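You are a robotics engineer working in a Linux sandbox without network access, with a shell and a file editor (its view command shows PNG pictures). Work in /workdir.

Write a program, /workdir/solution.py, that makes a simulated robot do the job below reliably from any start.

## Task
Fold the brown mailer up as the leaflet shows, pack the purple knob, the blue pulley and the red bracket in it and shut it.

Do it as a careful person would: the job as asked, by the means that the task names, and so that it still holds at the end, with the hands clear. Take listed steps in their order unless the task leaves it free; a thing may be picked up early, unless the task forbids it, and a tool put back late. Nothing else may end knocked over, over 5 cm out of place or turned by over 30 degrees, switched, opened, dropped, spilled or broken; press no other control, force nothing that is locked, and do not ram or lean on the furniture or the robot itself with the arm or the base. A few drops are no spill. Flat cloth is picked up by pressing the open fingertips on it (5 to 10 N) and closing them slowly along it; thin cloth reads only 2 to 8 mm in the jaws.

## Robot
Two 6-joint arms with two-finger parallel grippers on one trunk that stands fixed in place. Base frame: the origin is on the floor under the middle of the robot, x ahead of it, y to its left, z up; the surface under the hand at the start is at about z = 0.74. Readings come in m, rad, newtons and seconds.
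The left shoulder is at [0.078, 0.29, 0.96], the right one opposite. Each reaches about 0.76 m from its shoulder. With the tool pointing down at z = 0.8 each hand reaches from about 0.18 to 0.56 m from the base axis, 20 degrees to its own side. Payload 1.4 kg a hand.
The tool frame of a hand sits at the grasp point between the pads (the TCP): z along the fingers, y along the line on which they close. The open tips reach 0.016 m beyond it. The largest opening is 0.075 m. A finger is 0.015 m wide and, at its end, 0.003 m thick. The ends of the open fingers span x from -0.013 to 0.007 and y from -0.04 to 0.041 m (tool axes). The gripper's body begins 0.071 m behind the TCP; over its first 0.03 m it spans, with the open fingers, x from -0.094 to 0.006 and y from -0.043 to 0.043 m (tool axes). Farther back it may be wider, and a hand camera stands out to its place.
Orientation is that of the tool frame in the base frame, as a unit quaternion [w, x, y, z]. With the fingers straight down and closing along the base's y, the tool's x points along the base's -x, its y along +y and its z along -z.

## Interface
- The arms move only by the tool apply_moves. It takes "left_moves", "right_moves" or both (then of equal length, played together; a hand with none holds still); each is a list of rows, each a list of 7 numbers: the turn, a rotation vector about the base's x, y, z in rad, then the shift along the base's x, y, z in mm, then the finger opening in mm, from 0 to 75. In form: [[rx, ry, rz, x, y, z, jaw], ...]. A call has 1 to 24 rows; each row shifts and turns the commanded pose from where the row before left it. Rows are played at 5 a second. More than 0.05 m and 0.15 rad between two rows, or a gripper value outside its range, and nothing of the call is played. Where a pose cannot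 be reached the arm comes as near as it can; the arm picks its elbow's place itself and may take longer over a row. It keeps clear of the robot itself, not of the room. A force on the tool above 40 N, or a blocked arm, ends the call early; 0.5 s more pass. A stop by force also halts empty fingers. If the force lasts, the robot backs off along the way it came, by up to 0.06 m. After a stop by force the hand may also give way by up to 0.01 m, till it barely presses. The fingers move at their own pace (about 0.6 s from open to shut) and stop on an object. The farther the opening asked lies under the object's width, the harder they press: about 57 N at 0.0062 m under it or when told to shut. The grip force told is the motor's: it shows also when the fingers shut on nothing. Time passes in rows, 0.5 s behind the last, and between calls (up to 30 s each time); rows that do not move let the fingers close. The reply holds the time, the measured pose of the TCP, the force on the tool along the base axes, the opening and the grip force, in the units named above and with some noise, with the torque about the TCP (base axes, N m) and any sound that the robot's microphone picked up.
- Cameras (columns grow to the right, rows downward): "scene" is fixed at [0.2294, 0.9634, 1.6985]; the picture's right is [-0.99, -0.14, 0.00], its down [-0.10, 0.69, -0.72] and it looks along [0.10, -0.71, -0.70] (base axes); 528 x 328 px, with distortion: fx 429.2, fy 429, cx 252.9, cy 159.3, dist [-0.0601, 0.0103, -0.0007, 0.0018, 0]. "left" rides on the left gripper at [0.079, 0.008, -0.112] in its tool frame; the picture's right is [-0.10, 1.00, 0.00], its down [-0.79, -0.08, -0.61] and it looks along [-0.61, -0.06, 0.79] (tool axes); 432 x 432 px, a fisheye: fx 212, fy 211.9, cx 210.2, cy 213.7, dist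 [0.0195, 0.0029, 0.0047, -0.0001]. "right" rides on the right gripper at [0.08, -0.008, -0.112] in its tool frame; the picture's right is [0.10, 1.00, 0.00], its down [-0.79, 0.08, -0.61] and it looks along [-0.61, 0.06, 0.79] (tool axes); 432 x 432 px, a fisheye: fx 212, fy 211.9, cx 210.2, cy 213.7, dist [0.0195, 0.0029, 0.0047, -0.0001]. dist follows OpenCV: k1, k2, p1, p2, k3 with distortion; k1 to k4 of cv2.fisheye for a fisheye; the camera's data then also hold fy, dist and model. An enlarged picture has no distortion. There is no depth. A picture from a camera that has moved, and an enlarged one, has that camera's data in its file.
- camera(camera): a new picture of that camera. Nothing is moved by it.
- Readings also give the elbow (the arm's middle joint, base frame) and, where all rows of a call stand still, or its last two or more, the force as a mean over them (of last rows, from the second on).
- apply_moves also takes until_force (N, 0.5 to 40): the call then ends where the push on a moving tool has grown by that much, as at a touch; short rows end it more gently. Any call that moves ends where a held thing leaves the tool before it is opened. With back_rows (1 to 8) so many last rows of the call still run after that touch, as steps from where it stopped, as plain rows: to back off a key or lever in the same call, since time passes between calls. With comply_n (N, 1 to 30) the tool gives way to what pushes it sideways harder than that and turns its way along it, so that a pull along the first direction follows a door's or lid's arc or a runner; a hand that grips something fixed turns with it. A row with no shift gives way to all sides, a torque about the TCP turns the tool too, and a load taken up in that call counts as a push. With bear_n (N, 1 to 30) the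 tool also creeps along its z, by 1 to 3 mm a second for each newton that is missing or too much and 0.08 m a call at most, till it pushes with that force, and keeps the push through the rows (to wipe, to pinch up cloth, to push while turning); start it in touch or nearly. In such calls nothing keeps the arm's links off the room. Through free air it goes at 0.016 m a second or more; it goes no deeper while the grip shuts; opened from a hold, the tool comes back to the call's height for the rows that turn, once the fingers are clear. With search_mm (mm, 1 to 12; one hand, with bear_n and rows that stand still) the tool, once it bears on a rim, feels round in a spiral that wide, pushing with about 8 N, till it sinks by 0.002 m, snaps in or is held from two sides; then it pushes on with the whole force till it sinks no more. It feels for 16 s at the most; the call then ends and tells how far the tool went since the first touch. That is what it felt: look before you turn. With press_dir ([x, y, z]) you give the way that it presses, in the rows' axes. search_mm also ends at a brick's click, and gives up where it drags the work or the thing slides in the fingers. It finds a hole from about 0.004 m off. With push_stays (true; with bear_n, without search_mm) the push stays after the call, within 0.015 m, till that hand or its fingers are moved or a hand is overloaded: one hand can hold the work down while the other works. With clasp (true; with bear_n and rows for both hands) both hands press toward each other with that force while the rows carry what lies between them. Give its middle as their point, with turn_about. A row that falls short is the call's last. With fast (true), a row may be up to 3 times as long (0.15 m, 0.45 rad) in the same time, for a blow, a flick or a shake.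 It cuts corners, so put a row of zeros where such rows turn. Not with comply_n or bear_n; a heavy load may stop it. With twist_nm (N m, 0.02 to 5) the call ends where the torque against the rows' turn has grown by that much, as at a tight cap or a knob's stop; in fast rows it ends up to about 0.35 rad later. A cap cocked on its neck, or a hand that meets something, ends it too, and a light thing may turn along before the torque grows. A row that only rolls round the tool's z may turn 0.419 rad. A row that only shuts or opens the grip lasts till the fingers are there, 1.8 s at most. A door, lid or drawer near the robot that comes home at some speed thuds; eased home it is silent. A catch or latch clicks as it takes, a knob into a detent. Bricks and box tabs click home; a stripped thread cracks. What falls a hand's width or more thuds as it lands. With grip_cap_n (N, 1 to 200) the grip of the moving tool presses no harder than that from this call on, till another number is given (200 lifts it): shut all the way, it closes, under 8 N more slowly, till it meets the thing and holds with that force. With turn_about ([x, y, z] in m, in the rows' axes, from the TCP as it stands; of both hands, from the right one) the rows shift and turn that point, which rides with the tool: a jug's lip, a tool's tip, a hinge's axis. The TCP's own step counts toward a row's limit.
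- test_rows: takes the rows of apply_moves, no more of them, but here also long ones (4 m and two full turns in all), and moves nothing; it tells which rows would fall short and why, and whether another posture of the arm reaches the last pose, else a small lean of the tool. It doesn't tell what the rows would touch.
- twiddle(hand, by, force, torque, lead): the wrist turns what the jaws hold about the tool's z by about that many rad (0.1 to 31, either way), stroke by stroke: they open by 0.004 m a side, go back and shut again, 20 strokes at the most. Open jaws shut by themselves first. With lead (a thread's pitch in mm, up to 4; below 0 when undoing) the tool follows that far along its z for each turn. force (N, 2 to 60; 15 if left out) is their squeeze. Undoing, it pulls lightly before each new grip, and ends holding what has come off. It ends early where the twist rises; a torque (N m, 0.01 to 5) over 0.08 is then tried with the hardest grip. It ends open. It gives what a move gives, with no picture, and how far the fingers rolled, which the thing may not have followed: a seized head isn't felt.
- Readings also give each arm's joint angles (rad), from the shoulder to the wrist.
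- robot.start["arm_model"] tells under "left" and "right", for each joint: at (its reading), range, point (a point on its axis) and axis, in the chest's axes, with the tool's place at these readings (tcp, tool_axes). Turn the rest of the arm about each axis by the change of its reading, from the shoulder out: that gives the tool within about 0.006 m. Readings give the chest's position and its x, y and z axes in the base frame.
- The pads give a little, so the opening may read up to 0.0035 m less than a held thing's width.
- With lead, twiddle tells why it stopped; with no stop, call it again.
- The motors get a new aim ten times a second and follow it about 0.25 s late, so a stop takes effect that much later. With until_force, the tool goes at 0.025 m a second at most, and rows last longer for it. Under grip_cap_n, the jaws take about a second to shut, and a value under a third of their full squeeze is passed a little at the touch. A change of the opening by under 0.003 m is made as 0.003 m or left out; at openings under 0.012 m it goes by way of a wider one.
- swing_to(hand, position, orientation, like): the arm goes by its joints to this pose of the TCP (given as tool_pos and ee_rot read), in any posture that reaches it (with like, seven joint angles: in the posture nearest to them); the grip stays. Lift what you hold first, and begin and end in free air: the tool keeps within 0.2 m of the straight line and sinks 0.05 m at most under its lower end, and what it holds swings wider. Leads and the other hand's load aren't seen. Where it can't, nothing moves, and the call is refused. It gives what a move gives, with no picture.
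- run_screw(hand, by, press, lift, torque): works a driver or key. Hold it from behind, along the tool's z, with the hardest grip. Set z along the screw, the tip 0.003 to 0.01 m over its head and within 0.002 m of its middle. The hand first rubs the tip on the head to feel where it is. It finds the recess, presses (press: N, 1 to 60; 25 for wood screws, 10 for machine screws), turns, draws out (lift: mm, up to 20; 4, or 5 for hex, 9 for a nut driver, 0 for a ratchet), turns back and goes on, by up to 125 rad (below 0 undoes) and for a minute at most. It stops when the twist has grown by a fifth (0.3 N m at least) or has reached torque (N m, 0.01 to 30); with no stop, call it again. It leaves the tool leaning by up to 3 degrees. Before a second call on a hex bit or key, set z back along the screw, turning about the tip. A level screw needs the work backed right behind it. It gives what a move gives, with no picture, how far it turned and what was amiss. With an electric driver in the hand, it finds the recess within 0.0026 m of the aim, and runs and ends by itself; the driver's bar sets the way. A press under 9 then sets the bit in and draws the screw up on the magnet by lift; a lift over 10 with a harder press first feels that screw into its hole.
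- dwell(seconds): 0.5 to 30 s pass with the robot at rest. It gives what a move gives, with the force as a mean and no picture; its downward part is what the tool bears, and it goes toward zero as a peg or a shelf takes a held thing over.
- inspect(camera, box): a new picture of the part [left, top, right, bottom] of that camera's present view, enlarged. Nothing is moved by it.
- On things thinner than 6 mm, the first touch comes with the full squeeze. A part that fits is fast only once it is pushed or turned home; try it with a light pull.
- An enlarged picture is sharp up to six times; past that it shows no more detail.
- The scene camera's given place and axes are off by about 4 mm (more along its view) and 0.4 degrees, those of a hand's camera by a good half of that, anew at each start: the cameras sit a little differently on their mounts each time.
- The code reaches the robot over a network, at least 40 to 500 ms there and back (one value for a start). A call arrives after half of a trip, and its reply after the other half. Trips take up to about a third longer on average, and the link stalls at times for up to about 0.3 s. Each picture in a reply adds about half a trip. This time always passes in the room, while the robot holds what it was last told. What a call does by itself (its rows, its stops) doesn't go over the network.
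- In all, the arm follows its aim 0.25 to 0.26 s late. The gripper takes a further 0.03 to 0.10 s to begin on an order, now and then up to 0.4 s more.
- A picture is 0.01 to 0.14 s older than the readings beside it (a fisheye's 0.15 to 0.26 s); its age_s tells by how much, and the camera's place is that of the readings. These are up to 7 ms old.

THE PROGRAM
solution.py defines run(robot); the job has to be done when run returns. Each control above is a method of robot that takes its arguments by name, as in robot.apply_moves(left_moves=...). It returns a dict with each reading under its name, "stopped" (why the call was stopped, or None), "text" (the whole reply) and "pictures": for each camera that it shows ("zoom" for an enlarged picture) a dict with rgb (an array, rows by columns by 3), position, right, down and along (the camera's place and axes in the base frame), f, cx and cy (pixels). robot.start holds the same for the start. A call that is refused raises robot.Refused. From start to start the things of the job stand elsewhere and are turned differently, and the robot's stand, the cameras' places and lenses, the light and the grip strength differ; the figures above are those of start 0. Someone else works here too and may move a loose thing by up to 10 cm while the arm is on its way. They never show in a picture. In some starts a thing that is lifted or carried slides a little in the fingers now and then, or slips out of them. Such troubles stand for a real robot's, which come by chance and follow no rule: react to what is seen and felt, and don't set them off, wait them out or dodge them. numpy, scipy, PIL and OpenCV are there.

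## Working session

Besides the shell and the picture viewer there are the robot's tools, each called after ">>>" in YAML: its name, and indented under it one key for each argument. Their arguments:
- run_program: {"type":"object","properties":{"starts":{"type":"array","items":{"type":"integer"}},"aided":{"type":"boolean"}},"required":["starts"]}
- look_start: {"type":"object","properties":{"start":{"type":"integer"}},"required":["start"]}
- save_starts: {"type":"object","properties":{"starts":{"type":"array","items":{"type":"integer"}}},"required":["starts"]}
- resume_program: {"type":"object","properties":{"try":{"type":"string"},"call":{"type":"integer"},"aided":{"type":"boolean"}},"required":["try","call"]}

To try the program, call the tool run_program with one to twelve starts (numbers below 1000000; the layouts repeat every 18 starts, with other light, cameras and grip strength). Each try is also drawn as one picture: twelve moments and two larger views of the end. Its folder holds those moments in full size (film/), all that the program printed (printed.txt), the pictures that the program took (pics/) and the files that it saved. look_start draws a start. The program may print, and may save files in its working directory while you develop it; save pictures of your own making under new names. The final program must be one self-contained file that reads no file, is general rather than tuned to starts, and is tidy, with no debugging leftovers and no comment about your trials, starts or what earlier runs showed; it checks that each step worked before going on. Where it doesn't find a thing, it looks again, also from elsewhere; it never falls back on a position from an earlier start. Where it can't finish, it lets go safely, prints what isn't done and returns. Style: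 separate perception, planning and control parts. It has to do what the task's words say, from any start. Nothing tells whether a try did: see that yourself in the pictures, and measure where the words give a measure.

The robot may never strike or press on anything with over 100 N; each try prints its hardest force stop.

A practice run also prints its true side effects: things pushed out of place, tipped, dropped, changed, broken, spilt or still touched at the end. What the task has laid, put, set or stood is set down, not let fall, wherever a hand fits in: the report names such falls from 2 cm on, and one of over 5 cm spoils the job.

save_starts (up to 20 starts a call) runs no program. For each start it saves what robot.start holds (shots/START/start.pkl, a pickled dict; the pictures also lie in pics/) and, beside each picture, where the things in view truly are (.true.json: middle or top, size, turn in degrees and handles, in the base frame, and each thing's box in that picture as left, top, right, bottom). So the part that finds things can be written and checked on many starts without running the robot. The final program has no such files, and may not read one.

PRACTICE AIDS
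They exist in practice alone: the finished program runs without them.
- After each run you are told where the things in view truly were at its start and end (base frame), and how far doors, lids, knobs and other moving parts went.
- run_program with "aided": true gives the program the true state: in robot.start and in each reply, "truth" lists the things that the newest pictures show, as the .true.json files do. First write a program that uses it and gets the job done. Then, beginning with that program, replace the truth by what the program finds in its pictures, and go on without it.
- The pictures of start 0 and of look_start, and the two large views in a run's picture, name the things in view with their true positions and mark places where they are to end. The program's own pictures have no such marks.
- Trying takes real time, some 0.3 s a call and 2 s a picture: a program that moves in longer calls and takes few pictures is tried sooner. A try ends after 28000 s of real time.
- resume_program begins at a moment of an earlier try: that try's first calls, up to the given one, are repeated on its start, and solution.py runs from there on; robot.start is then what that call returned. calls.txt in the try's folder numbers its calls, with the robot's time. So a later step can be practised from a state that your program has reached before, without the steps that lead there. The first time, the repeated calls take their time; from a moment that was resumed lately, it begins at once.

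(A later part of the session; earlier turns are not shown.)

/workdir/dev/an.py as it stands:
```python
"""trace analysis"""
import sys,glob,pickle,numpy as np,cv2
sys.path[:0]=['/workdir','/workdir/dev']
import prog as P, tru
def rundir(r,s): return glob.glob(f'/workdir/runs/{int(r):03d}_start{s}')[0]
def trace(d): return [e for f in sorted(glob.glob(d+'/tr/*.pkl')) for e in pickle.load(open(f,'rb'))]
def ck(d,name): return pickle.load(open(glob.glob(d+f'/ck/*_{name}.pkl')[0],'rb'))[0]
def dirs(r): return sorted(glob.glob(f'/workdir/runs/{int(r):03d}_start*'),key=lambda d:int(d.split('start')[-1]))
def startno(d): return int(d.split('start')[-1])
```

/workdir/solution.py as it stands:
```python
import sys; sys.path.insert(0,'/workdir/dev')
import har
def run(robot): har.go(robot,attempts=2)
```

View /workdir/runs/064_start17/film.png

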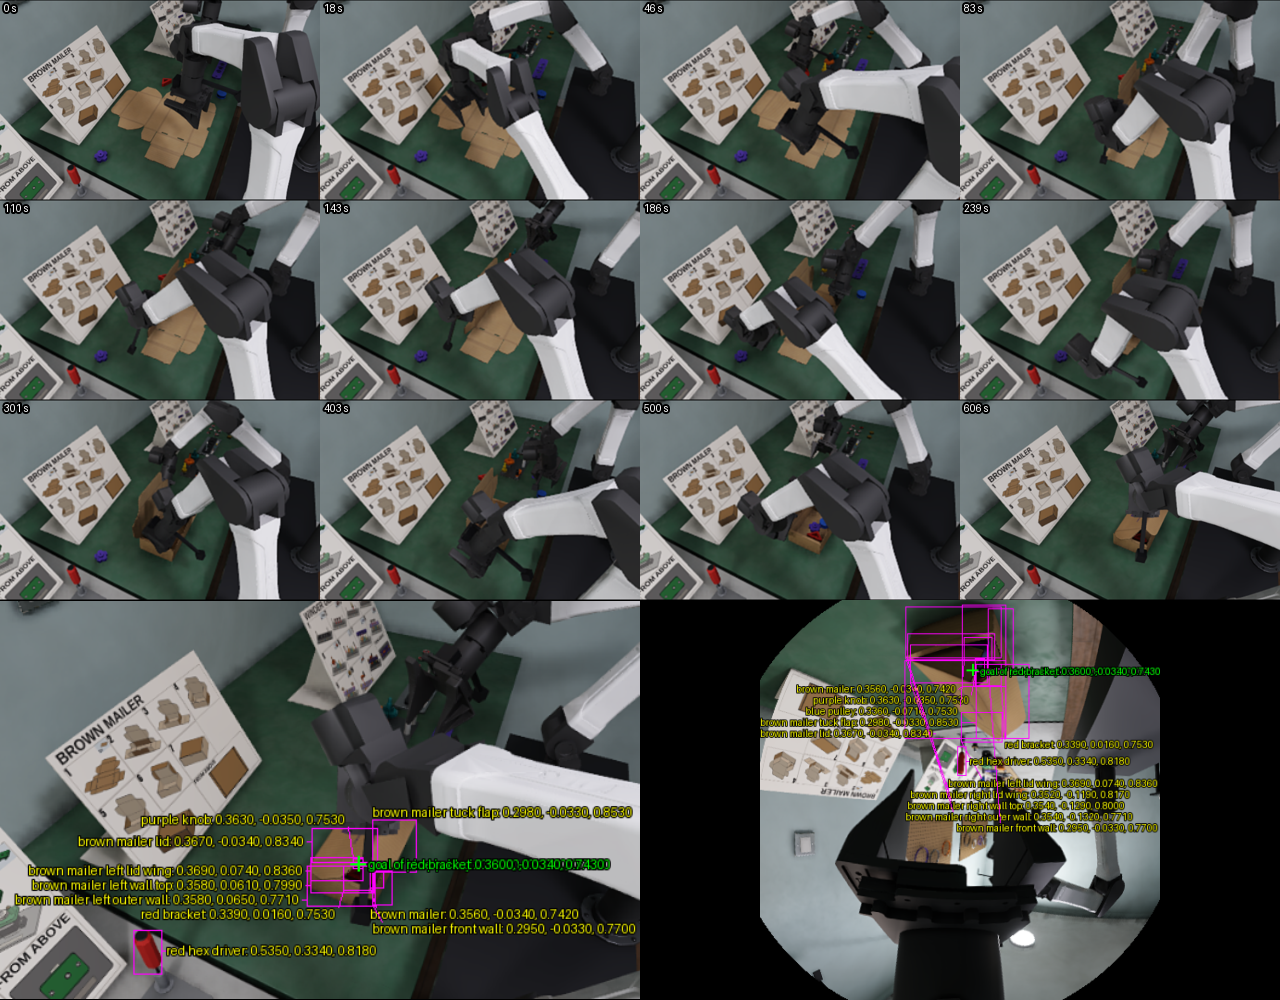

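```bash
cd /workdir && python3 dev/pt.py 64 17 30 150 | cut -c1-200; cat dev/tru.py dev/lk.py
```

```text
30 33s make_room:2014 T(374,-89,2) d[-7,9,0,0,0,0] |L e-1,0,1 r0 w0.0 |R e0,0,1 r0 w0.0
32 38s pick:1809 T(374,-89,2) d[-7,9,0,0,0,0] |R e-1,0,0 r0 w63.8
35 42s grip:1825 T(374,-89,2) d[-7,9,0,0,0,0] |R e-2,0,-1 r0 w36.5
37 46s put_aside:1853 T(374,-89,2) d[-7,9,0,0,0,0] |R e-1,0,0 r0 w36.5
39 48s set_down:1833 T(374,-89,2) d[-7,9,0,0,0,0] |R e-3,0,-2 r1 w36.5
41 52s set_down:1837 T(374,-89,2) d[-7,9,0,0,0,0] |R e0,0,-2 r0 w45.2
   # 42 STEP making room True
42 52s making room T(374,-89,2) d[-7,9,0,0,0,0]
44 55s pry_wing:1474 T(374,-89,2) d[-7,9,0,0,0,0] |L e-2,1,-3 r1 w46.0 |R e-2,-1,-3 r1 w0.0
46 55s LOOK pry_wing:1476 T(374,-89,2) d[-6,6,0,0,0,0] fit 134 0.77
48 59s pry_wing:1485 T(374,-89,2) d[-6,6,0,0,0,0] |L e-2,2,-2 r1 w46.0 |R e-7,-2,-4 r2 w0.0
50 64s pry_wing:1490 T(374,-89,2) d[-6,6,0,0,0,0] w7/17 |L e-3,-1,-3 r1 w46.0 |R e-7,-3,-3 r2 w0.0
54 71s pry_wing:1493 T(374,-89,2) d[-6,6,0,0,0,0] w34 |L e0,0,3 r1 w2.3
58 78s bring_to_place:1508 T(374,-89,2) d[-6,6,0,0,0,0] |L e0,0,3 r1 w2.3 |R e-6,-7,0 r1 w0.0
60 83s bring_to_place:1511 T(374,-89,2) d[-6,6,0,0,0,0] B84 L8 w15/10 |L e5,5,-1 r2 w2.3
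63 94s bring_to_place:1513 T(374,-89,2) d[-6,6,0,0,0,0] B51 w21 |L e0,4,-1 r1 w2.3
65 97s bring_to_place:1514 T(375,-91,2) d[-5,4,1,0,0,0] L4 |L e0,3,-1 r1 w2.3 |R e1,1,3 r1 w0.0
67 99s bring_to_place:1518 T(389,-99,1) d[-6,1,1,0,0,1] |L e-3,1,-1 r1 w2.3 |R e1,-1,1 r1 w0.0
68 99s LOOK bring_to_place:1520 T(389,-99,1) d[-7,8,1,0,0,0] w20/31 fit 99 0.88
70 104s crease_back:1533 T(389,-99,1) d[-7,8,0,0,0,0] |L e-3,1,-1 r1 w2.3 |R e-6,-5,-1 r1 w0.0
72 106s crease_back:1534 T(389,-99,1) d[-7,8,0,0,0,0] B88/94 w5 |L e3,3,0 r1 w2.3
74 110s crease_back:1535 T(389,-99,1) d[-7,8,0,0,0,0] L7/3 |L e2,3,-1 r1 w2.3 |R e-1,0,1 r0 w0.0
76 113s crease_back:1539 T(388,-104,0) d[-8,3,1,0,0,-1] B134 L-1/3 w1 |L e-2,-1,0 r0 w2.3 |R e-2,0,0 r0 w0.0
78 116s crease_back:1547 T(388,-104,0) d[-9,3,0,0,0,-1] |L e-4,-1,-1 r0 w2.3 |R e1,0,-1 r0 w0.0
80 118s crease_back:1549 T(386,-104,-0) d[-10,4,0,0,0,-1] B138/135 be-5/0 beR-5/0 |L e-1,1,1 r1 w2.3 |R e2,-1,-2 r1 w0.0
82 120s crease_back:1549 T(386,-104,-0) d[-10,4,0,0,0,-1] be-9/0 beR-9/0 |L e0,1,2 r1 w2.3 |R e5,-1,-3 r1 w0.0
84 123s crease_back:1549 T(386,-104,-0) d[-10,4,0,0,0,-1] B144 be-16/0 beR-16/0 |L e1,2,3 r1 w2.3 |R e4,-1,-3 r1 w0.0
86 125s crease_back:1549 T(386,-104,-0) d[-10,4,0,0,0,-1] B147 w-4/0 be-24/0 beR-24/0 |L e3,2,6 r2 w2.3 |R e2,-2,-3 r1 w0.0
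89 137s crease_back:1552 T(386,-105,-1) d[-11,3,0,0,0,-2] B142/136 L-5 w0 be-20/-24 beR-20/-24 |L e-2,0,-2 r1 w2.3 |R e0,-2,1 r0 w0.0
91 140s crease_back:1555 T(385,-103,-3) d[-11,4,3,-1,0,-4] B91 L-1 w5/0 be-16/-24 |L e-1,0,0 r1 w2.3 |R e-1,0,0 r0 w0.0
93 142s crease_back:1557 T(385,-103,-3) d[-11,5,3,-1,0,-4] |L e0,0,0 r0 w2.3 |R e-1,-1,1 r0 w0.0
94 142s LOOK crease_back:1557 T(385,-103,-3) d[-7,3,3,-1,0,-1] fit 143 0.97
   # 94 STEP folding the back wall True
94 142s folding the back wall T(385,-103,-3) d[-7,3,3,-1,0,-1]
96 147s fold_front:1567 T(395,-82,26) d[9,0,4,2,2,8] B73/70 w0 |L e0,2,-6 r1 w2.3 |R e-1,0,-2 r1 w46.0
97 147s LOOK fold_front:1571 T(395,-82,26) d[0,12,-1,0,0,0] fit 123 0.80
99 151s fork_front:1599 T(395,-82,26) d[0,12,-1,0,-1,0] |L e1,2,-6 r1 w2.3 |R e0,1,-4 r1 w46.0
100 151s LOOK fork_front:1600 T(395,-82,26) d[-1,11,-1,0,-1,-1] fit 99 0.76
102 153s fork_front:1603 T(395,-81,26) d[-1,11,-1,0,-1,-1] |L e1,2,-6 r1 w2.3 |R e0,0,-2 r1 w46.0
104 156s fork_front:1604 T(404,-79,27) d[3,10,3,1,4,1] F7/14 B91/84 |L e3,3,-6 r2 w2.3 |R e0,0,9 r1 w2.7
106 160s fold_front:1581 T(396,-92,1) d[1,8,0,0,0,1] F88 B84 w3 beR-16/-19 |L e3,1,0 r2 w2.3 |R e7,1,8 r2 w2.7
108 162s fold_front:1582 T(396,-92,1) d[1,8,0,0,0,1] |L e3,1,0 r2 w2.3 |R e7,0,8 r2 w2.7
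110 164s fold_front:1583 T(396,-92,1) d[1,8,0,0,0,1] |L e0,1,1 r0 w30.4 |R e7,0,8 r2 w2.7
   # 110 STEP folding the front wall True
110 164s folding the front wall T(396,-92,1) d[1,8,0,0,0,1]
112 166s fold_first:1714 T(397,-93,1) d[2,7,0,0,0,1] |L e-1,1,-1 r0 w30.4 |R e7,0,8 r2 w2.7
113 166s LOOK fold_first:1714 T(397,-93,1) d[-4,8,0,0,0,0] F87/82 fit 166 0.96
115 168s fold_first:1720 T(397,-93,1) d[-4,8,0,0,0,0] |R e0,0,0 r0 w2.7
117 173s fold_ear:1636 T(397,-92,1) d[-4,8,0,0,0,0] |L e-3,1,-1 r1 w0.0 |R e0,0,0 r0 w2.7
119 177s fold_ear:1637 T(398,-93,-0) d[-3,7,0,0,0,-1] fe165/152 |L e-5,3,-2 r1 w0.0 |R e0,1,0 r0 w2.7
122 181s fold_ear:1639 T(398,-93,-0) d[-2,7,0,0,0,-1] fe93/90 |L e0,1,0 r0 w0.0 |R e0,1,0 r0 w2.7
124 186s fold_ear:1636 T(398,-93,-0) d[-2,7,0,0,0,-1] |L e0,-1,1 r0 w0.0 |R e0,1,0 r0 w2.7
126 191s fold_ear:1637 T(398,-93,0) d[-3,7,0,0,0,-1] B72/85 be148/160 |L e5,0,4 r1 w0.0 |R e0,1,0 r0 w2.7
129 201s fold_ear:1639 T(398,-93,0) d[-3,7,0,0,0,-1] be88 |L e-3,1,-1 r0 w0.0 |R e0,1,0 r0 w2.7
131 206s fold_first:1723 T(398,-93,0) d[-3,7,0,0,0,-1] |L e0,0,1 r0 w0.0 |R e0,1,0 r0 w2.7
132 206s LOOK fold_first:1723 T(398,-93,0) d[-4,8,0,0,0,0] F87/80 fit 162 0.90
134 211s get_under_flap:1659 T(395,-93,0) d[-11,8,-3,0,0,0] F62 B75 beR-8/-17 |L e-3,-1,-2 r1 w0.0 |R e3,1,3 r1 w2.7
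136 213s get_under_flap:1660 T(395,-93,0) d[-11,8,-3,0,0,0] |L e-3,1,-4 r1 w0.0 |R e3,1,3 r1 w2.7
138 215s get_under_flap:1661 T(401,-91,0) d[-1,10,1,0,0,0] F86/80 o18/28 t8/0 i7/0 beR-11/-17 |L e-6,2,-5 r2 w0.0 |R e3,1,1 r1 w2.7
140 217s fold_first:1728 T(401,-91,-0) d[0,9,0,0,0,0] F91 o38/46 |L e-3,0,0 r1 w0.0 |R e4,1,0 r1 w2.7
142 221s fold_first:1730 T(401,-91,0) d[0,9,0,0,0,0] o16 t1 i1 |L e1,-1,2 r0 w0.0 |R e4,1,0 r1 w2.7
144 224s nudge_back:1672 T(401,-91,-0) d[0,9,0,0,0,0] |L e1,-1,1 r0 w0.0 |R e4,1,0 r1 w2.7
146 227s nudge_back:1673 T(400,-91,0) d[-1,10,0,0,0,0] B92 L5 w15/3 |L e0,2,0 r0 w0.0 |R e4,1,0 r1 w2.7
148 229s nudge_back:1674 T(400,-91,1) d[-1,10,0,0,0,1] B89/86 L1 w7/3 |L e-2,1,-3 r1 w0.0 |R e4,1,0 r1 w2.7
150 233s fold_first:1733 T(400,-91,1) d[-1,10,0,0,0,1] |L e-1,1,-1 r0 w0.0 |R e4,1,0 r1 w2.7
"""truth helpers for the new program"""
import numpy as np, cv2, sys
from scipy.optimize import least_squares
np.set_printoptions(precision=1,suppress=True,linewidth=200)
NAMES={'front':'front wall','back':'back wall','lid':'lid','tuck':'tuck flap'}; PIV={'front':(-61.5,0),'back':(61.5,0),'lid':(119,0),'tuck':(238.6,0)}
for n,w,s in (('','left',1),('_r','right',-1)):
    NAMES.update({'back_ear'+n:w+' back ear','front_ear'+n:w+' front ear','outer'+n:w+' outer wall','top'+n:w+' wall top','inner'+n:w+' inner wall','wing'+n:w+' lid wing'})
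    PIV.update({'back_ear'+n:(91,95*s),'front_ear'+n:(-91.3,95*s),'outer'+n:(0,98.3*s),'top'+n:(0,156.4*s),'inner'+n:(0,163*s),'wing'+n:(177,87*s)})
def flat_box(P,t): return P.on_table(1000*t['centre'][0],1000*t['centre'][1],(t['yaw']+180)%180-90)
def true_box(P,truth,fresh):
    T={k:truth['brown mailer '+v] for k,v in NAMES.items() if 'brown mailer '+v in fresh}
    A={k:truth['brown mailer '+v]['now'] for k,v in NAMES.items() if 'brown mailer '+v in truth}; free=[k for k in ('front','back','lid') if k not in T]
    m=truth['brown mailer']; B0=flat_box(P,m)
    def un(x): return P.Box(B0@P.make_pose(P.rotation(x[3:6]/200),x[:3]),{**A,**{k:A.get(k,0)+x[6+i] for i,k in enumerate(free)}})
    def res(x):
        b=un(x); r=[P.transform(b.pose,[0,0,1.4])-1000*np.array(m['centre'])] if 'brown mailer' in fresh else []
        for k,t in T.items():
            F=b.panel(k); r.append(P.transform(F,[*PIV[k],1.4])-1000*np.array(t['pivot'])); r.append(60*(F[:3,:3]@P.PANELS[k].axis-t['axis']))
        return np.r_[np.ravel(r),x[6:]*0.02,x[:6]*0.002]
    return un(least_squares(res,np.zeros(6+len(free)),method='lm' if len(T)>2 else 'trf').x)
def diff(P,a,b):
    """a relative to b, in b's frame"""
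    D=P.inverse(b.pose)@a.pose; return np.r_[D[:3,3],np.degrees(P.rotation_vector(D))]
def fmt(v): return ','.join(f'{x:.0f}' for x in v).replace('-0','0')
def overlay(P,pic,boxes,scale=1.5,text='',cols=((0,255,255),(255,0,255),(255,255,0))):
    im=cv2.resize((255*(pic.rgb[:,:,::-1]/255)**0.8).astype(np.uint8),None,fx=scale,fy=scale,interpolation=cv2.INTER_CUBIC)
    for b,c in zip(boxes,cols):
        for L in P.OUTLINE.polygons(b): cv2.polylines(im,[np.clip(((pic.project(L)+.5)*scale-.5)*8,-1e5,1e5).astype(np.int32)],True,c,1,cv2.LINE_AA,3)
    im=im[::-1,::-1].copy() if pic.fisheye else im
    cv2.putText(im,text,(4,16),0,0.55,(0,255,0),1,cv2.LINE_AA); return im
def sheet(ims,cols,path='/workdir/view/a.png'):
    h,w=max(i.shape[0] for i in ims),max(i.shape[1] for i in ims); ims=[np.pad(i,((0,h-i.shape[0]),(0,w-i.shape[1]),(0,0))) for i in ims]
    while len(ims)%cols: ims.append(ims[0]*0)
    cv2.imwrite(path,np.vstack([np.hstack(ims[i:i+cols]) for i in range(0,len(ims),cols)]))
def start_truth(s):
    import json
    return {t['name']:t for c in ['scene','left','right'] for t in json.load(open(f'/workdir/shots/{s}/pics/000_{c}.true.json'))['things']}
"""overlay of looks: lk.py RUN:START:CALL ... (yellow = belief, magenta = truth put in the belief's frame)"""
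import sys; sys.path.insert(0,'/workdir/dev')
import an,tru,pt,numpy as np; P=an.P
def looks(d):
    raws=[]
    for e,m,tb in pt.truths(d):
        if e['kind']=='raw': raws.append(e)
        elif e['kind']=='look':
            pics=[P.Picture(r['data'],e['hands'][n]['camera']) for n,r in zip(e['eyes'],raws[-len(e['eyes']):])]
            yield e,pics,tb
if __name__=='__main__':
    ims=[]
    for a in sys.argv[1:]:
        r,s,c=map(int,a.split(':'))
        for e,pics,tb in looks(an.rundir(r,s)):
            if e['call']==c:
                bel=P.Box(*e['box'])
                for p in pics: ims.append(tru.overlay(P,p,[bel],2,a)[400:864,150:750])
    tru.sheet(ims,min(len(ims),3))
```

```bash
cd /workdir && python3 dev/lk.py 64:17:235 64:17:337 && echo ok
```

```text
ok
```

View /workdir/view/a.png

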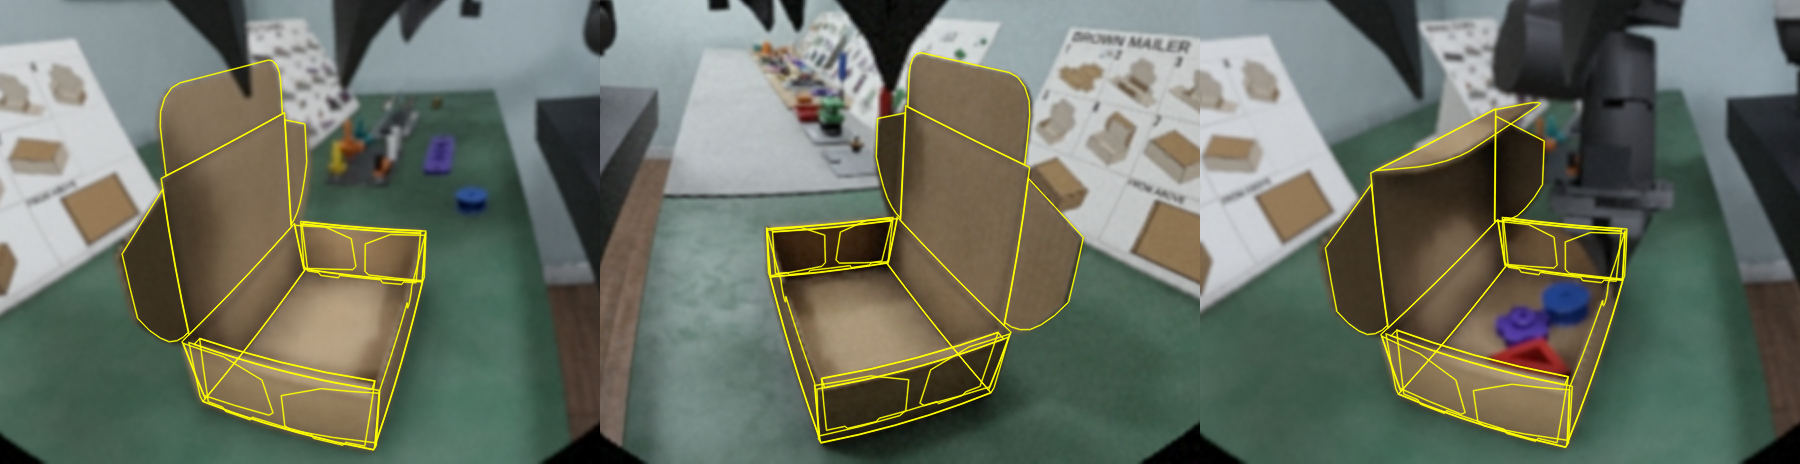

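```bash
cd /workdir && for s in 0 12; do echo == $s; python3 dev/pt.py 64 $s 100 200 B,w | cut -c1-170 | awk '/fold_first|nudge|roll|get_under|SETBACK|fold_ear:1639/' | head -24; done
```

```text
== 0
141 190s fold_first:1714 T(398,-8,1) d[3,-8,1,0,0,1] B86 w7/2 |L e0,0,-1 r0 w29.9 |R e4,-2,-3 r2 w2.4
142 190s LOOK fold_first:1714 T(398,-8,1) d[-1,-4,1,0,0,0] F88/82 B86 w7 fit 140 0.90
144 192s fold_first:1720 T(398,-7,1) d[-1,-4,1,0,0,0] B86 w7 |R e0,-1,-1 r0 w2.4
151 204s fold_ear:1639 T(398,-8,1) d[-1,-4,0,0,0,0] B85 w7 fe93 |L e1,-1,2 r0 w0.0 |R e0,-1,-1 r1 w2.4
158 222s fold_ear:1639 T(397,-8,2) d[-2,-4,0,0,0,1] B70/86 w7 be93/90 |L e-1,0,-2 r0 w0.0 |R e-1,-2,-1 r1 w2.4
160 228s fold_first:1723 T(397,-8,2) d[-2,-4,0,0,0,1] B71/80 w7 |L e0,0,1 r0 w0.0 |R e-1,-2,-1 r1 w2.4
161 228s LOOK fold_first:1723 T(397,-8,2) d[-1,-5,0,0,0,0] F87/80 B71 w7 fit 189 0.94
163 232s get_under_flap:1659 T(395,-8,2) d[-7,-5,-3,-1,-1,1] F64 B71 w7 beR-7/-14 |L e-2,-2,-3 r1 w0.0 |R e4,0,2 r1 w2.0
165 233s get_under_flap:1660 T(395,-8,2) d[-7,-5,-3,0,-1,1] B71 w7 |L e-1,0,-2 r0 w0.0 |R e4,0,2 r1 w2.0
167 235s get_under_flap:1661 T(400,-7,2) d[2,-4,1,0,0,0] F86/80 B71 w7 o20/28 t8/0 i7/0 |L e-5,1,-4 r1 w0.0 |R e1,0,-1 r1 w2.0
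169 237s fold_first:1728 T(399,-7,2) d[1,-4,0,0,0,1] F91 B71 w7 o38/46 |L e-6,0,-2 r1 w0.0 |R e2,0,0 r1 w2.4
171 240s fold_first:1730 T(399,-7,2) d[1,-4,0,0,0,1] B71/68 w7 o16 t1 i1 |L e0,0,1 r0 w0.0 |R e2,0,0 r1 w2.4
173 243s nudge_back:1672 T(399,-7,2) d[1,-4,0,0,0,1] B71/68 w7 |L e-2,0,-3 r0 w0.0 |R e2,0,0 r1 w2.4
175 246s nudge_back:1673 T(399,-7,2) d[1,-4,0,0,0,1] B92 L4 w24/6 |L e-3,0,-2 r1 w0.0 |R e3,0,0 r1 w2.4
177 248s nudge_back:1674 T(399,-7,2) d[1,-4,0,0,0,1] B88 L1 w15/6 |L e0,2,0 r0 w0.0 |R e3,0,0 r1 w2.4
179 251s fold_first:1733 T(399,-7,2) d[1,-4,0,0,0,1] B88 w15/6 |L e0,0,1 r0 w0.0 |R e3,0,0 r1 w2.4
180 251s LOOK fold_first:1733 T(399,-7,2) d[1,-5,0,0,0,0] B88 w15 fit 161 0.98
182 257s fold_first:1734 T(399,-7,2) d[0,-5,0,0,0,0] B88 w15 o22/16 |L e0,2,-1 r1 w0.0 |R e3,0,0 r1 w2.4
184 261s roll:1678 T(399,-7,2) d[0,-5,0,0,0,0] B72/88 w66/16 o81/90 |L e0,9,-2 r2 w0.0 |R e3,0,0 r1 w2.4
186 263s roll:1679 T(399,-7,2) d[0,-5,0,0,0,0] B70/88 w54/16 o91 t39/90 i58/0 be96/90 |L e-2,1,-1 r1 w63.9 |R e3,0,0 r1 w2.4
188 265s roll:1682 T(399,-7,2) d[0,-5,0,0,0,0] B71/88 w54/16 t13/90 i108/60 be90 |L e-1,-6,20 r3 w40.1 |R e3,0,0 r1 w2.4
190 267s roll:1689 T(399,-7,2) d[0,-5,0,0,0,0] B72/88 w54/16 fe96/90 |L e-3,-3,34 r2 w40.1 |R e3,0,0 r1 w2.4
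192 269s roll:1690 T(399,-7,2) d[1,-5,0,0,0,0] B73/88 w54/16 i111/105 fe93 |L e1,-11,37 r3 w34.7 |R e3,0,0 r1 w2.4
194 272s roll:1693 T(400,-7,2) d[1,-5,0,0,0,0] B74/88 w54/16 t21/75 |L e6,-13,31 r3 w39.1 |R e3,0,0 r1 w2.4
== 12
126 177s fold_first:1714 T(407,-58,1) d[12,2,0,0,0,1] B85 w9/1 |L e-2,-1,0 r0 w29.6 |R e6,-2,-1 r2 w2.6
127 177s LOOK fold_first:1714 T(407,-58,1) d[8,6,0,0,0,0] F88/82 B85 w9/3 fit 185 0.93
129 179s fold_first:1720 T(407,-58,1) d[9,6,0,0,0,0] B85 w9/3 |R e0,-1,0 r1 w2.6
136 191s fold_ear:1639 T(407,-58,1) d[9,6,0,0,0,0] B85 w9/3 fe94/90 |L e1,-1,2 r0 w0.0 |R e0,0,0 r1 w2.6
143 210s fold_ear:1639 T(406,-58,1) d[8,6,0,0,0,0] B72/87 w9/3 be92 |L e-5,0,-2 r0 w0.0 |R e0,-1,0 r1 w2.6
145 215s fold_first:1723 T(406,-58,1) d[8,6,0,0,0,0] B72/81 w9/3 |L e0,-2,3 r0 w0.0 |R e0,-1,0 r1 w2.6
146 215s LOOK fold_first:1723 T(407,-58,1) d[8,6,0,0,0,0] F87/80 B72 w9 fit 200 0.93
148 219s get_under_flap:1659 T(403,-59,1) d[0,5,1,0,0,0] F63 B76 w9 beR-9/-18 |L e-6,-1,-3 r0 w0.0 |R e1,1,2 r1 w2.6
150 220s get_under_flap:1660 T(403,-59,1) d[0,5,1,-1,0,0] B75 w9 |L e-4,0,-4 r1 w0.0 |R e2,1,2 r1 w2.6
152 222s get_under_flap:1661 T(410,-57,1) d[12,7,1,1,0,0] F86/80 B76 w9 o19/28 t8/0 i8/0 |L e-4,3,-4 r1 w0.0 |R e3,0,0 r1 w2.6
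154 224s fold_first:1728 T(411,-57,1) d[12,7,0,0,0,0] F91 B76 w9 o38/46 |L e-2,0,0 r0 w0.0 |R e4,1,0 r1 w2.6
156 228s fold_first:1730 T(410,-57,1) d[12,7,0,0,0,0] B76/70 w9 o16 t1 i1 |L e3,-3,4 r0 w0.0 |R e4,1,0 r1 w2.6
158 231s nudge_back:1672 T(411,-57,1) d[12,7,0,0,0,0] B76/70 w9 |L e0,-1,1 r1 w0.0 |R e4,1,0 r1 w2.6
160 234s nudge_back:1673 T(410,-57,1) d[12,7,0,0,0,0] B92 L4 w33/6 |L e-4,1,-2 r1 w0.0 |R e4,1,0 r1 w2.6
162 236s nudge_back:1674 T(410,-57,1) d[12,7,0,0,0,1] B89/86 w19/6 |L e2,0,12 r1 w0.0 |R e4,1,0 r1 w2.6
164 239s fold_first:1733 T(410,-57,1) d[12,7,0,0,0,1] B89/86 w19/6 |L e-1,0,0 r0 w0.0 |R e4,1,0 r1 w2.6
165 239s LOOK fold_first:1733 T(410,-57,1) d[8,6,0,0,0,0] B89 w19 fit 173 0.98
167 244s fold_first:1734 T(410,-57,1) d[8,6,0,0,0,0] B89 w19 o23/17 |L e0,1,-1 r1 w0.0 |R e4,1,0 r1 w2.6
169 248s roll:1678 T(410,-57,1) d[8,6,0,0,0,0] B74/89 w68/17 o82/90 t4/0 |L e1,9,-2 r2 w0.0 |R e4,1,0 r1 w2.6
171 251s roll:1679 T(410,-57,1) d[8,5,0,0,0,0] B73/89 L0 w60/17 o91 t48/90 i46/0 be98/89 |L e-2,1,1 r1 w64.1 |R e4,0,0 r1 w2.6
173 253s roll:1682 T(410,-57,1) d[8,5,0,0,0,0] B73/89 w60/17 t21/90 i108/60 be91 |L e0,-2,19 r2 w33.6 |R e4,0,0 r1 w2.6
175 255s roll:1689 T(411,-58,1) d[9,5,0,0,0,0] B75/89 w60/17 |L e3,-2,31 r1 w36.5 |R e4,0,0 r1 w2.6
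177 258s roll:1690 T(411,-58,1) d[9,5,0,0,0,0] B76/89 w60/17 t28/75 i114/105 |L e5,-8,31 r3 w26.7 |R e4,0,0 r1 w2.6
179 262s roll:1693 T(411,-58,1) d[9,5,0,0,0,0] B79/89 w60/17 t40/75 |L e9,-9,20 r3 w28.4 |R e4,0,0 r1 w2.6
```

```bash
cd /workdir && grep -n -A22 "def wing3" dev/st6.py | cut -c1-260; ls runs/060*/ runs/059*/ | head -30; cat runs/060*/solution.py 2>/dev/null | cut -c1-250; cut -c1-220 runs/060*/printed.txt | head -50
```

```text
115:def wing3(C,h,J=18,F=4):
116-    W=dict(back=C.ang['back'],lid=C.ang.get('lid',0)); S=lambda **k:side_ang(C,h,**k); C.touch=C.keep+tuple(S(wing=0,lid=0)); o=OTHER[h]; a=C.arm[o]; H=Aim(a.goal,a.jaw,a.push,10)
117-    def k(w,F=0,J=60,gap=0,step=12):
118-        A=dict(W,wingL=w); return A_(C,h,against('wingL',A,(119+72,87+38),att2(84,np.interp(w,[90,150],[2,9]),np.interp(w,[90,150],[54,56])),J,1,gap),J,F*panel_poses(A)['wingL'][:3,2],step)
119-    def go(aims,tag,**kw): C.move({h:aims,o:[H._replace(push=H.push-0.8*A.push) for A in aims]},tag,**kw); lidlog(C,tag)
120-    s=k(0,gap=14,step=25)
121-    C.move({h:[shifted(C,h,s,(-10,50,40)),shifted(C,h,s,(0,40,20)),s]},'w0')
122-    go([k(0),k(8,F*.7),k(18,F),k(30,F),k(44,F)],'w44',ang=S(wing=44))
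123-    go([k(58,F),k(72,F),k(86,F*.9)],'w86',ang=S(wing=86))
124-    go([k(103,F*.8),k(120,F*.75,J=50)],'w120',ang=S(wing=120))
125-    go([k(138,2,J=36),k(150,1,J=26),k(160,0,J=J)],'wover',ang=S(wing=160),wait=2); C.dwell(6)
126-    go([k(140,1,J=34),k(115,1,J=50),k(90),shifted(C,h,k(90),(0,40,15))],'woff',ang=S(wing=90))
127-def close3(C,h,v=-10,top=132,lv=26):
128-    b=C.ang['back']; t0=C.ang['tuck']; C.touch=('back','lid','tuck'); L0=C.ang.get('lid',0)
129-    def k(L,t,lu,d,F=0,up=0,step=10,J=None):
130-        """one fingertip on the tuck d from the corner, the other finger on the lid"""
131-        A=dict(back=b,lid=L,tuck=t); PT=panel_poses(A); R=att2(-90,lu,lv); y=-R[:,1] if R[0,1]<0 else R[:,1]
132-        p=app(PT['tuck'],[238.6+d,v,0]); n=PT['lid'][:3,2]; q=app(PT['lid'],[240,v,0]); j=float(np.clip(max((q-p)@n/(y@n),(q-p)@y),8,74)) if J is None else J
133-        return A_(C,h,pose(R,p+y*j/2+[0,0,up]-R@[-1.5,0,TIP]),j,(0,0,-F),step)
134-    def p(L,F=0,up=0,step=8,J=62,lu=0):
135-        A=dict(back=b,lid=L); R=att2(-90,lu,lv); return A_(C,h,against('lid',A,(119+84,v),R,J,1,up),J,(0,0,-F),step)
136-    def go(aims,tag,wait=0,**ang): C.move({h:aims},tag,ang=ang,wait=wait); lidlog(C,tag); C.log('J',[round(a.jaw) for a in aims])
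137-    s=k(L0,t0,0,24,up=25,step=30,J=32)
runs/059_start13/:
calls.txt
ck
film
film.png
log.txt
pics
printed.txt
s_005_end.png
s_006_end.png
solution.py
v_005_end.pkl
v_006_end.pkl

runs/060_start13/:
calls.txt
ck
film
film.png
log.txt
pics
printed.txt
s_005_end.png
s_006_end.png
solution.py
v_005_end.pkl
v_006_end.pkl
import sys; sys.path.insert(0,'/workdir/dev')
from st6 import *
def run(robot):
    C=Mv.load(robot,57,248); a,b='left','right'; C.keep=('lid','wingL'); C.ang['tuck']=87
    sync2(C); wing3(C,b); sync2(C)
    if robot and true_state(C)[1]['wingR']<80: return
    f=grab_front(C,b)
    C.move({a:let_go(C,a,50,75)},'lidfree'); sync2(C); wing3(C,a); sync2(C)
    C.move({a:[at(C,a,yaw=0,lean=(0,50))((0,200,100))],b:let_go(C,b,36,50)},'free'); sync2(C); close3(C,b); C.shot('end',a); C.shot('end',b)
```

```bash
cd /workdir && cut -c1-200 runs/060*/log.txt | grep -v "^J" | sed -n 1,200p | grep -n -i "w44\|w86\|w120\|wover\|woff\|w0\|grab\|front" | head -40; grep -n -A10 "def grab_front" dev/st6.py | cut -c1-240
```

```text
1:[250 t393] w0 r:e(2,-0,5) F(2,-0,1) w58.3 tuck=87 box(-0,-0,-0) 
2:[252 t395] w44 r:e(-2,2,-5) F(5,-5,-1) l:e(-3,2,-6) F(0,2,6) w2.2 wingL=3 wingR=41 box(-2,1,-2) 
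3:[252 t395]   > w44 back=90.7 lid=2.3 tuck=87.2 wingL=2.6 wingR=40.6 [-2.0, 2.0, 1.0] [0.0, -0.0, -2.0]
4:[254 t397] w86 r:e(1,2,-2) F(3,-3,-1) l:e(-3,0,-6) F(1,3,6) w2.2 wingR=88 box(-2,1,-2) 
5:[254 t397]   > w86 back=90.7 lid=2.4 tuck=87.2 wingL=2.6 wingR=87.7 [-2.0, 1.0, 0.0] [-0.0, -0.0, -2.0]
6:[256 t399] w120 r:e(2,1,-2) F(3,-3,-1) l:e(-4,1,-6) F(-1,3,6) w2.2 wingR=126 box(-1,1,-1) 
7:[256 t399]   > w120 back=90.8 lid=2.5 tuck=87.2 wingL=2.1 wingR=126.5 [-2.0, 1.0, 0.0] [0.0, -0.0, -2.0]
8:[258 t401] wover r:e(0,-3,-3) F(-3,-2,1) l:e(-2,3,-6) F(-0,-0,5) w2.2 wingR=162 box(-0,1,-0) 
9:[258 t401]   > wover back=90.9 lid=2.1 tuck=87.2 wingL=1.5 wingR=161.5 [-1.0, 1.0, 1.0] [0.0, -0.0, -1.0]
10:[261 t410] woff r:e(5,-1,-2) F(4,-2,-2) l:e(-2,3,-6) F(-1,-0,5) w2.2 wingL=1 wingR=96 box(-0,1,-0) 
11:[261 t410]   > woff back=90.7 lid=2.0 tuck=87.2 wingL=1.4 wingR=95.5 [-0.0, 1.0, 0.0] [-0.0, -0.0, -1.0]
13:[267 t423] fgrab r:e(1,-2,-4) F(0,-0,11) w2.2  box(0,-0,0) 
15:[271 t428] w0 l:e(-2,-1,2) F(4,1,-0)  box(-0,-0,0) 
16:[273 t430] w44 l:e(-8,-2,-3) F(5,4,-2) r:e(2,-1,-4) F(-3,-3,9) w2.2 front=91 lid=6 wingL=41 back=93 box(1,1,0) tilt1
17:[273 t430]   > w44 back=91.2 lid=6.3 tuck=87.2 wingL=41.4 wingR=95.5 [1.0, 1.0, 2.0] [-0.0, -2.0, 0.0]
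18:[275 t432] w86 l:e(-5,-4,0) F(3,3,0) r:e(1,-0,-4) F(-2,-3,9) w2.2 lid=1 wingL=92 back=91 box(1,1,0) 
19:[275 t432]   > w86 back=90.8 lid=1.4 tuck=87.2 wingL=91.5 wingR=95.5 [1.0, 0.0, 1.0] [0.0, -1.0, 0.0]
20:[277 t434] w120 l:e(-0,-1,1) F(3,2,-2) r:e(1,-1,-4) F(-0,-3,9) w2.2 lid=-1 wingL=118 box(1,1,0) 
21:[277 t434]   > w120 back=90.0 lid=-1.2 tuck=87.2 wingL=118.0 wingR=95.5 [1.0, 0.0, 0.0] [0.0, -0.0, -0.0]
22:[279 t436] wover l:e(2,5,1) F(-2,4,1) r:e(3,-3,-4) F(-1,-0,9) w2.2 lid=2 wingL=159 back=89 box(1,-0,-1) 
23:[279 t436]   > wover back=90.1 lid=1.9 tuck=87.1 wingL=159.1 wingR=95.5 [1.0, -0.0, 0.0] [-0.0, -0.0, -0.0]
24:[282 t445] woff l:e(0,0,3) F(3,1,-1) r:e(3,-3,-4) F(-2,-1,9) w2.2 lid=-1 wingL=94 box(2,-0,-1) 
25:[282 t445]   > woff back=89.9 lid=-1.0 tuck=87.1 wingL=94.3 wingR=95.5 [2.0, -0.0, 0.0] [0.0, -0.0, -0.0]
42:[294 t465] shut r:e(13,-1,-3) F(-1,-1,17) r(-1,-3,0) front=89 lid=91 tuck=93 box(-8,4,-1) 
34:def grab_front(C,h):
35-    f=Front(C,h,30,22); C.touch=C.touch+('front',); a=C.ang['front']
36-    C.move({h:[shifted(C,h,f(a,jaw=40,back=60),(0,130,40)),f(a,jaw=40,back=60,step=30),f(a,jaw=40)]},'ffork'); C.move({h:[f(a,jaw=12),f(a),f(a),f(a,push=(0,0,-10))]},'fgrab',wait=2); C.keep=('front',)
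37-    return f
38-def backstop(C,h,v=10):
39-    R=rz(-14)@att2(0,0,54); C.touch=('back','lid','tuck')
40-    k=lambda gap,step=20:A_(C,h,against('back',dict(back=C.ang['back']),(61.5+30,v),R,gap=gap),0,step=step)
41-    C.move({h:[shifted(C,h,k(20),(-20,150,70)),shifted(C,h,k(20),(0,130,50)),shifted(C,h,k(20),(0,100,10)),k(20),k(1,8)]},'stop')
42-def close(C,h,v=-10,top=116):
43-    b=C.ang['back']; t0=C.ang['tuck']; C.touch=('back','lid','tuck')
44-    def k(L,t,lu,J=50,F=0,gap=0,step=10):
```

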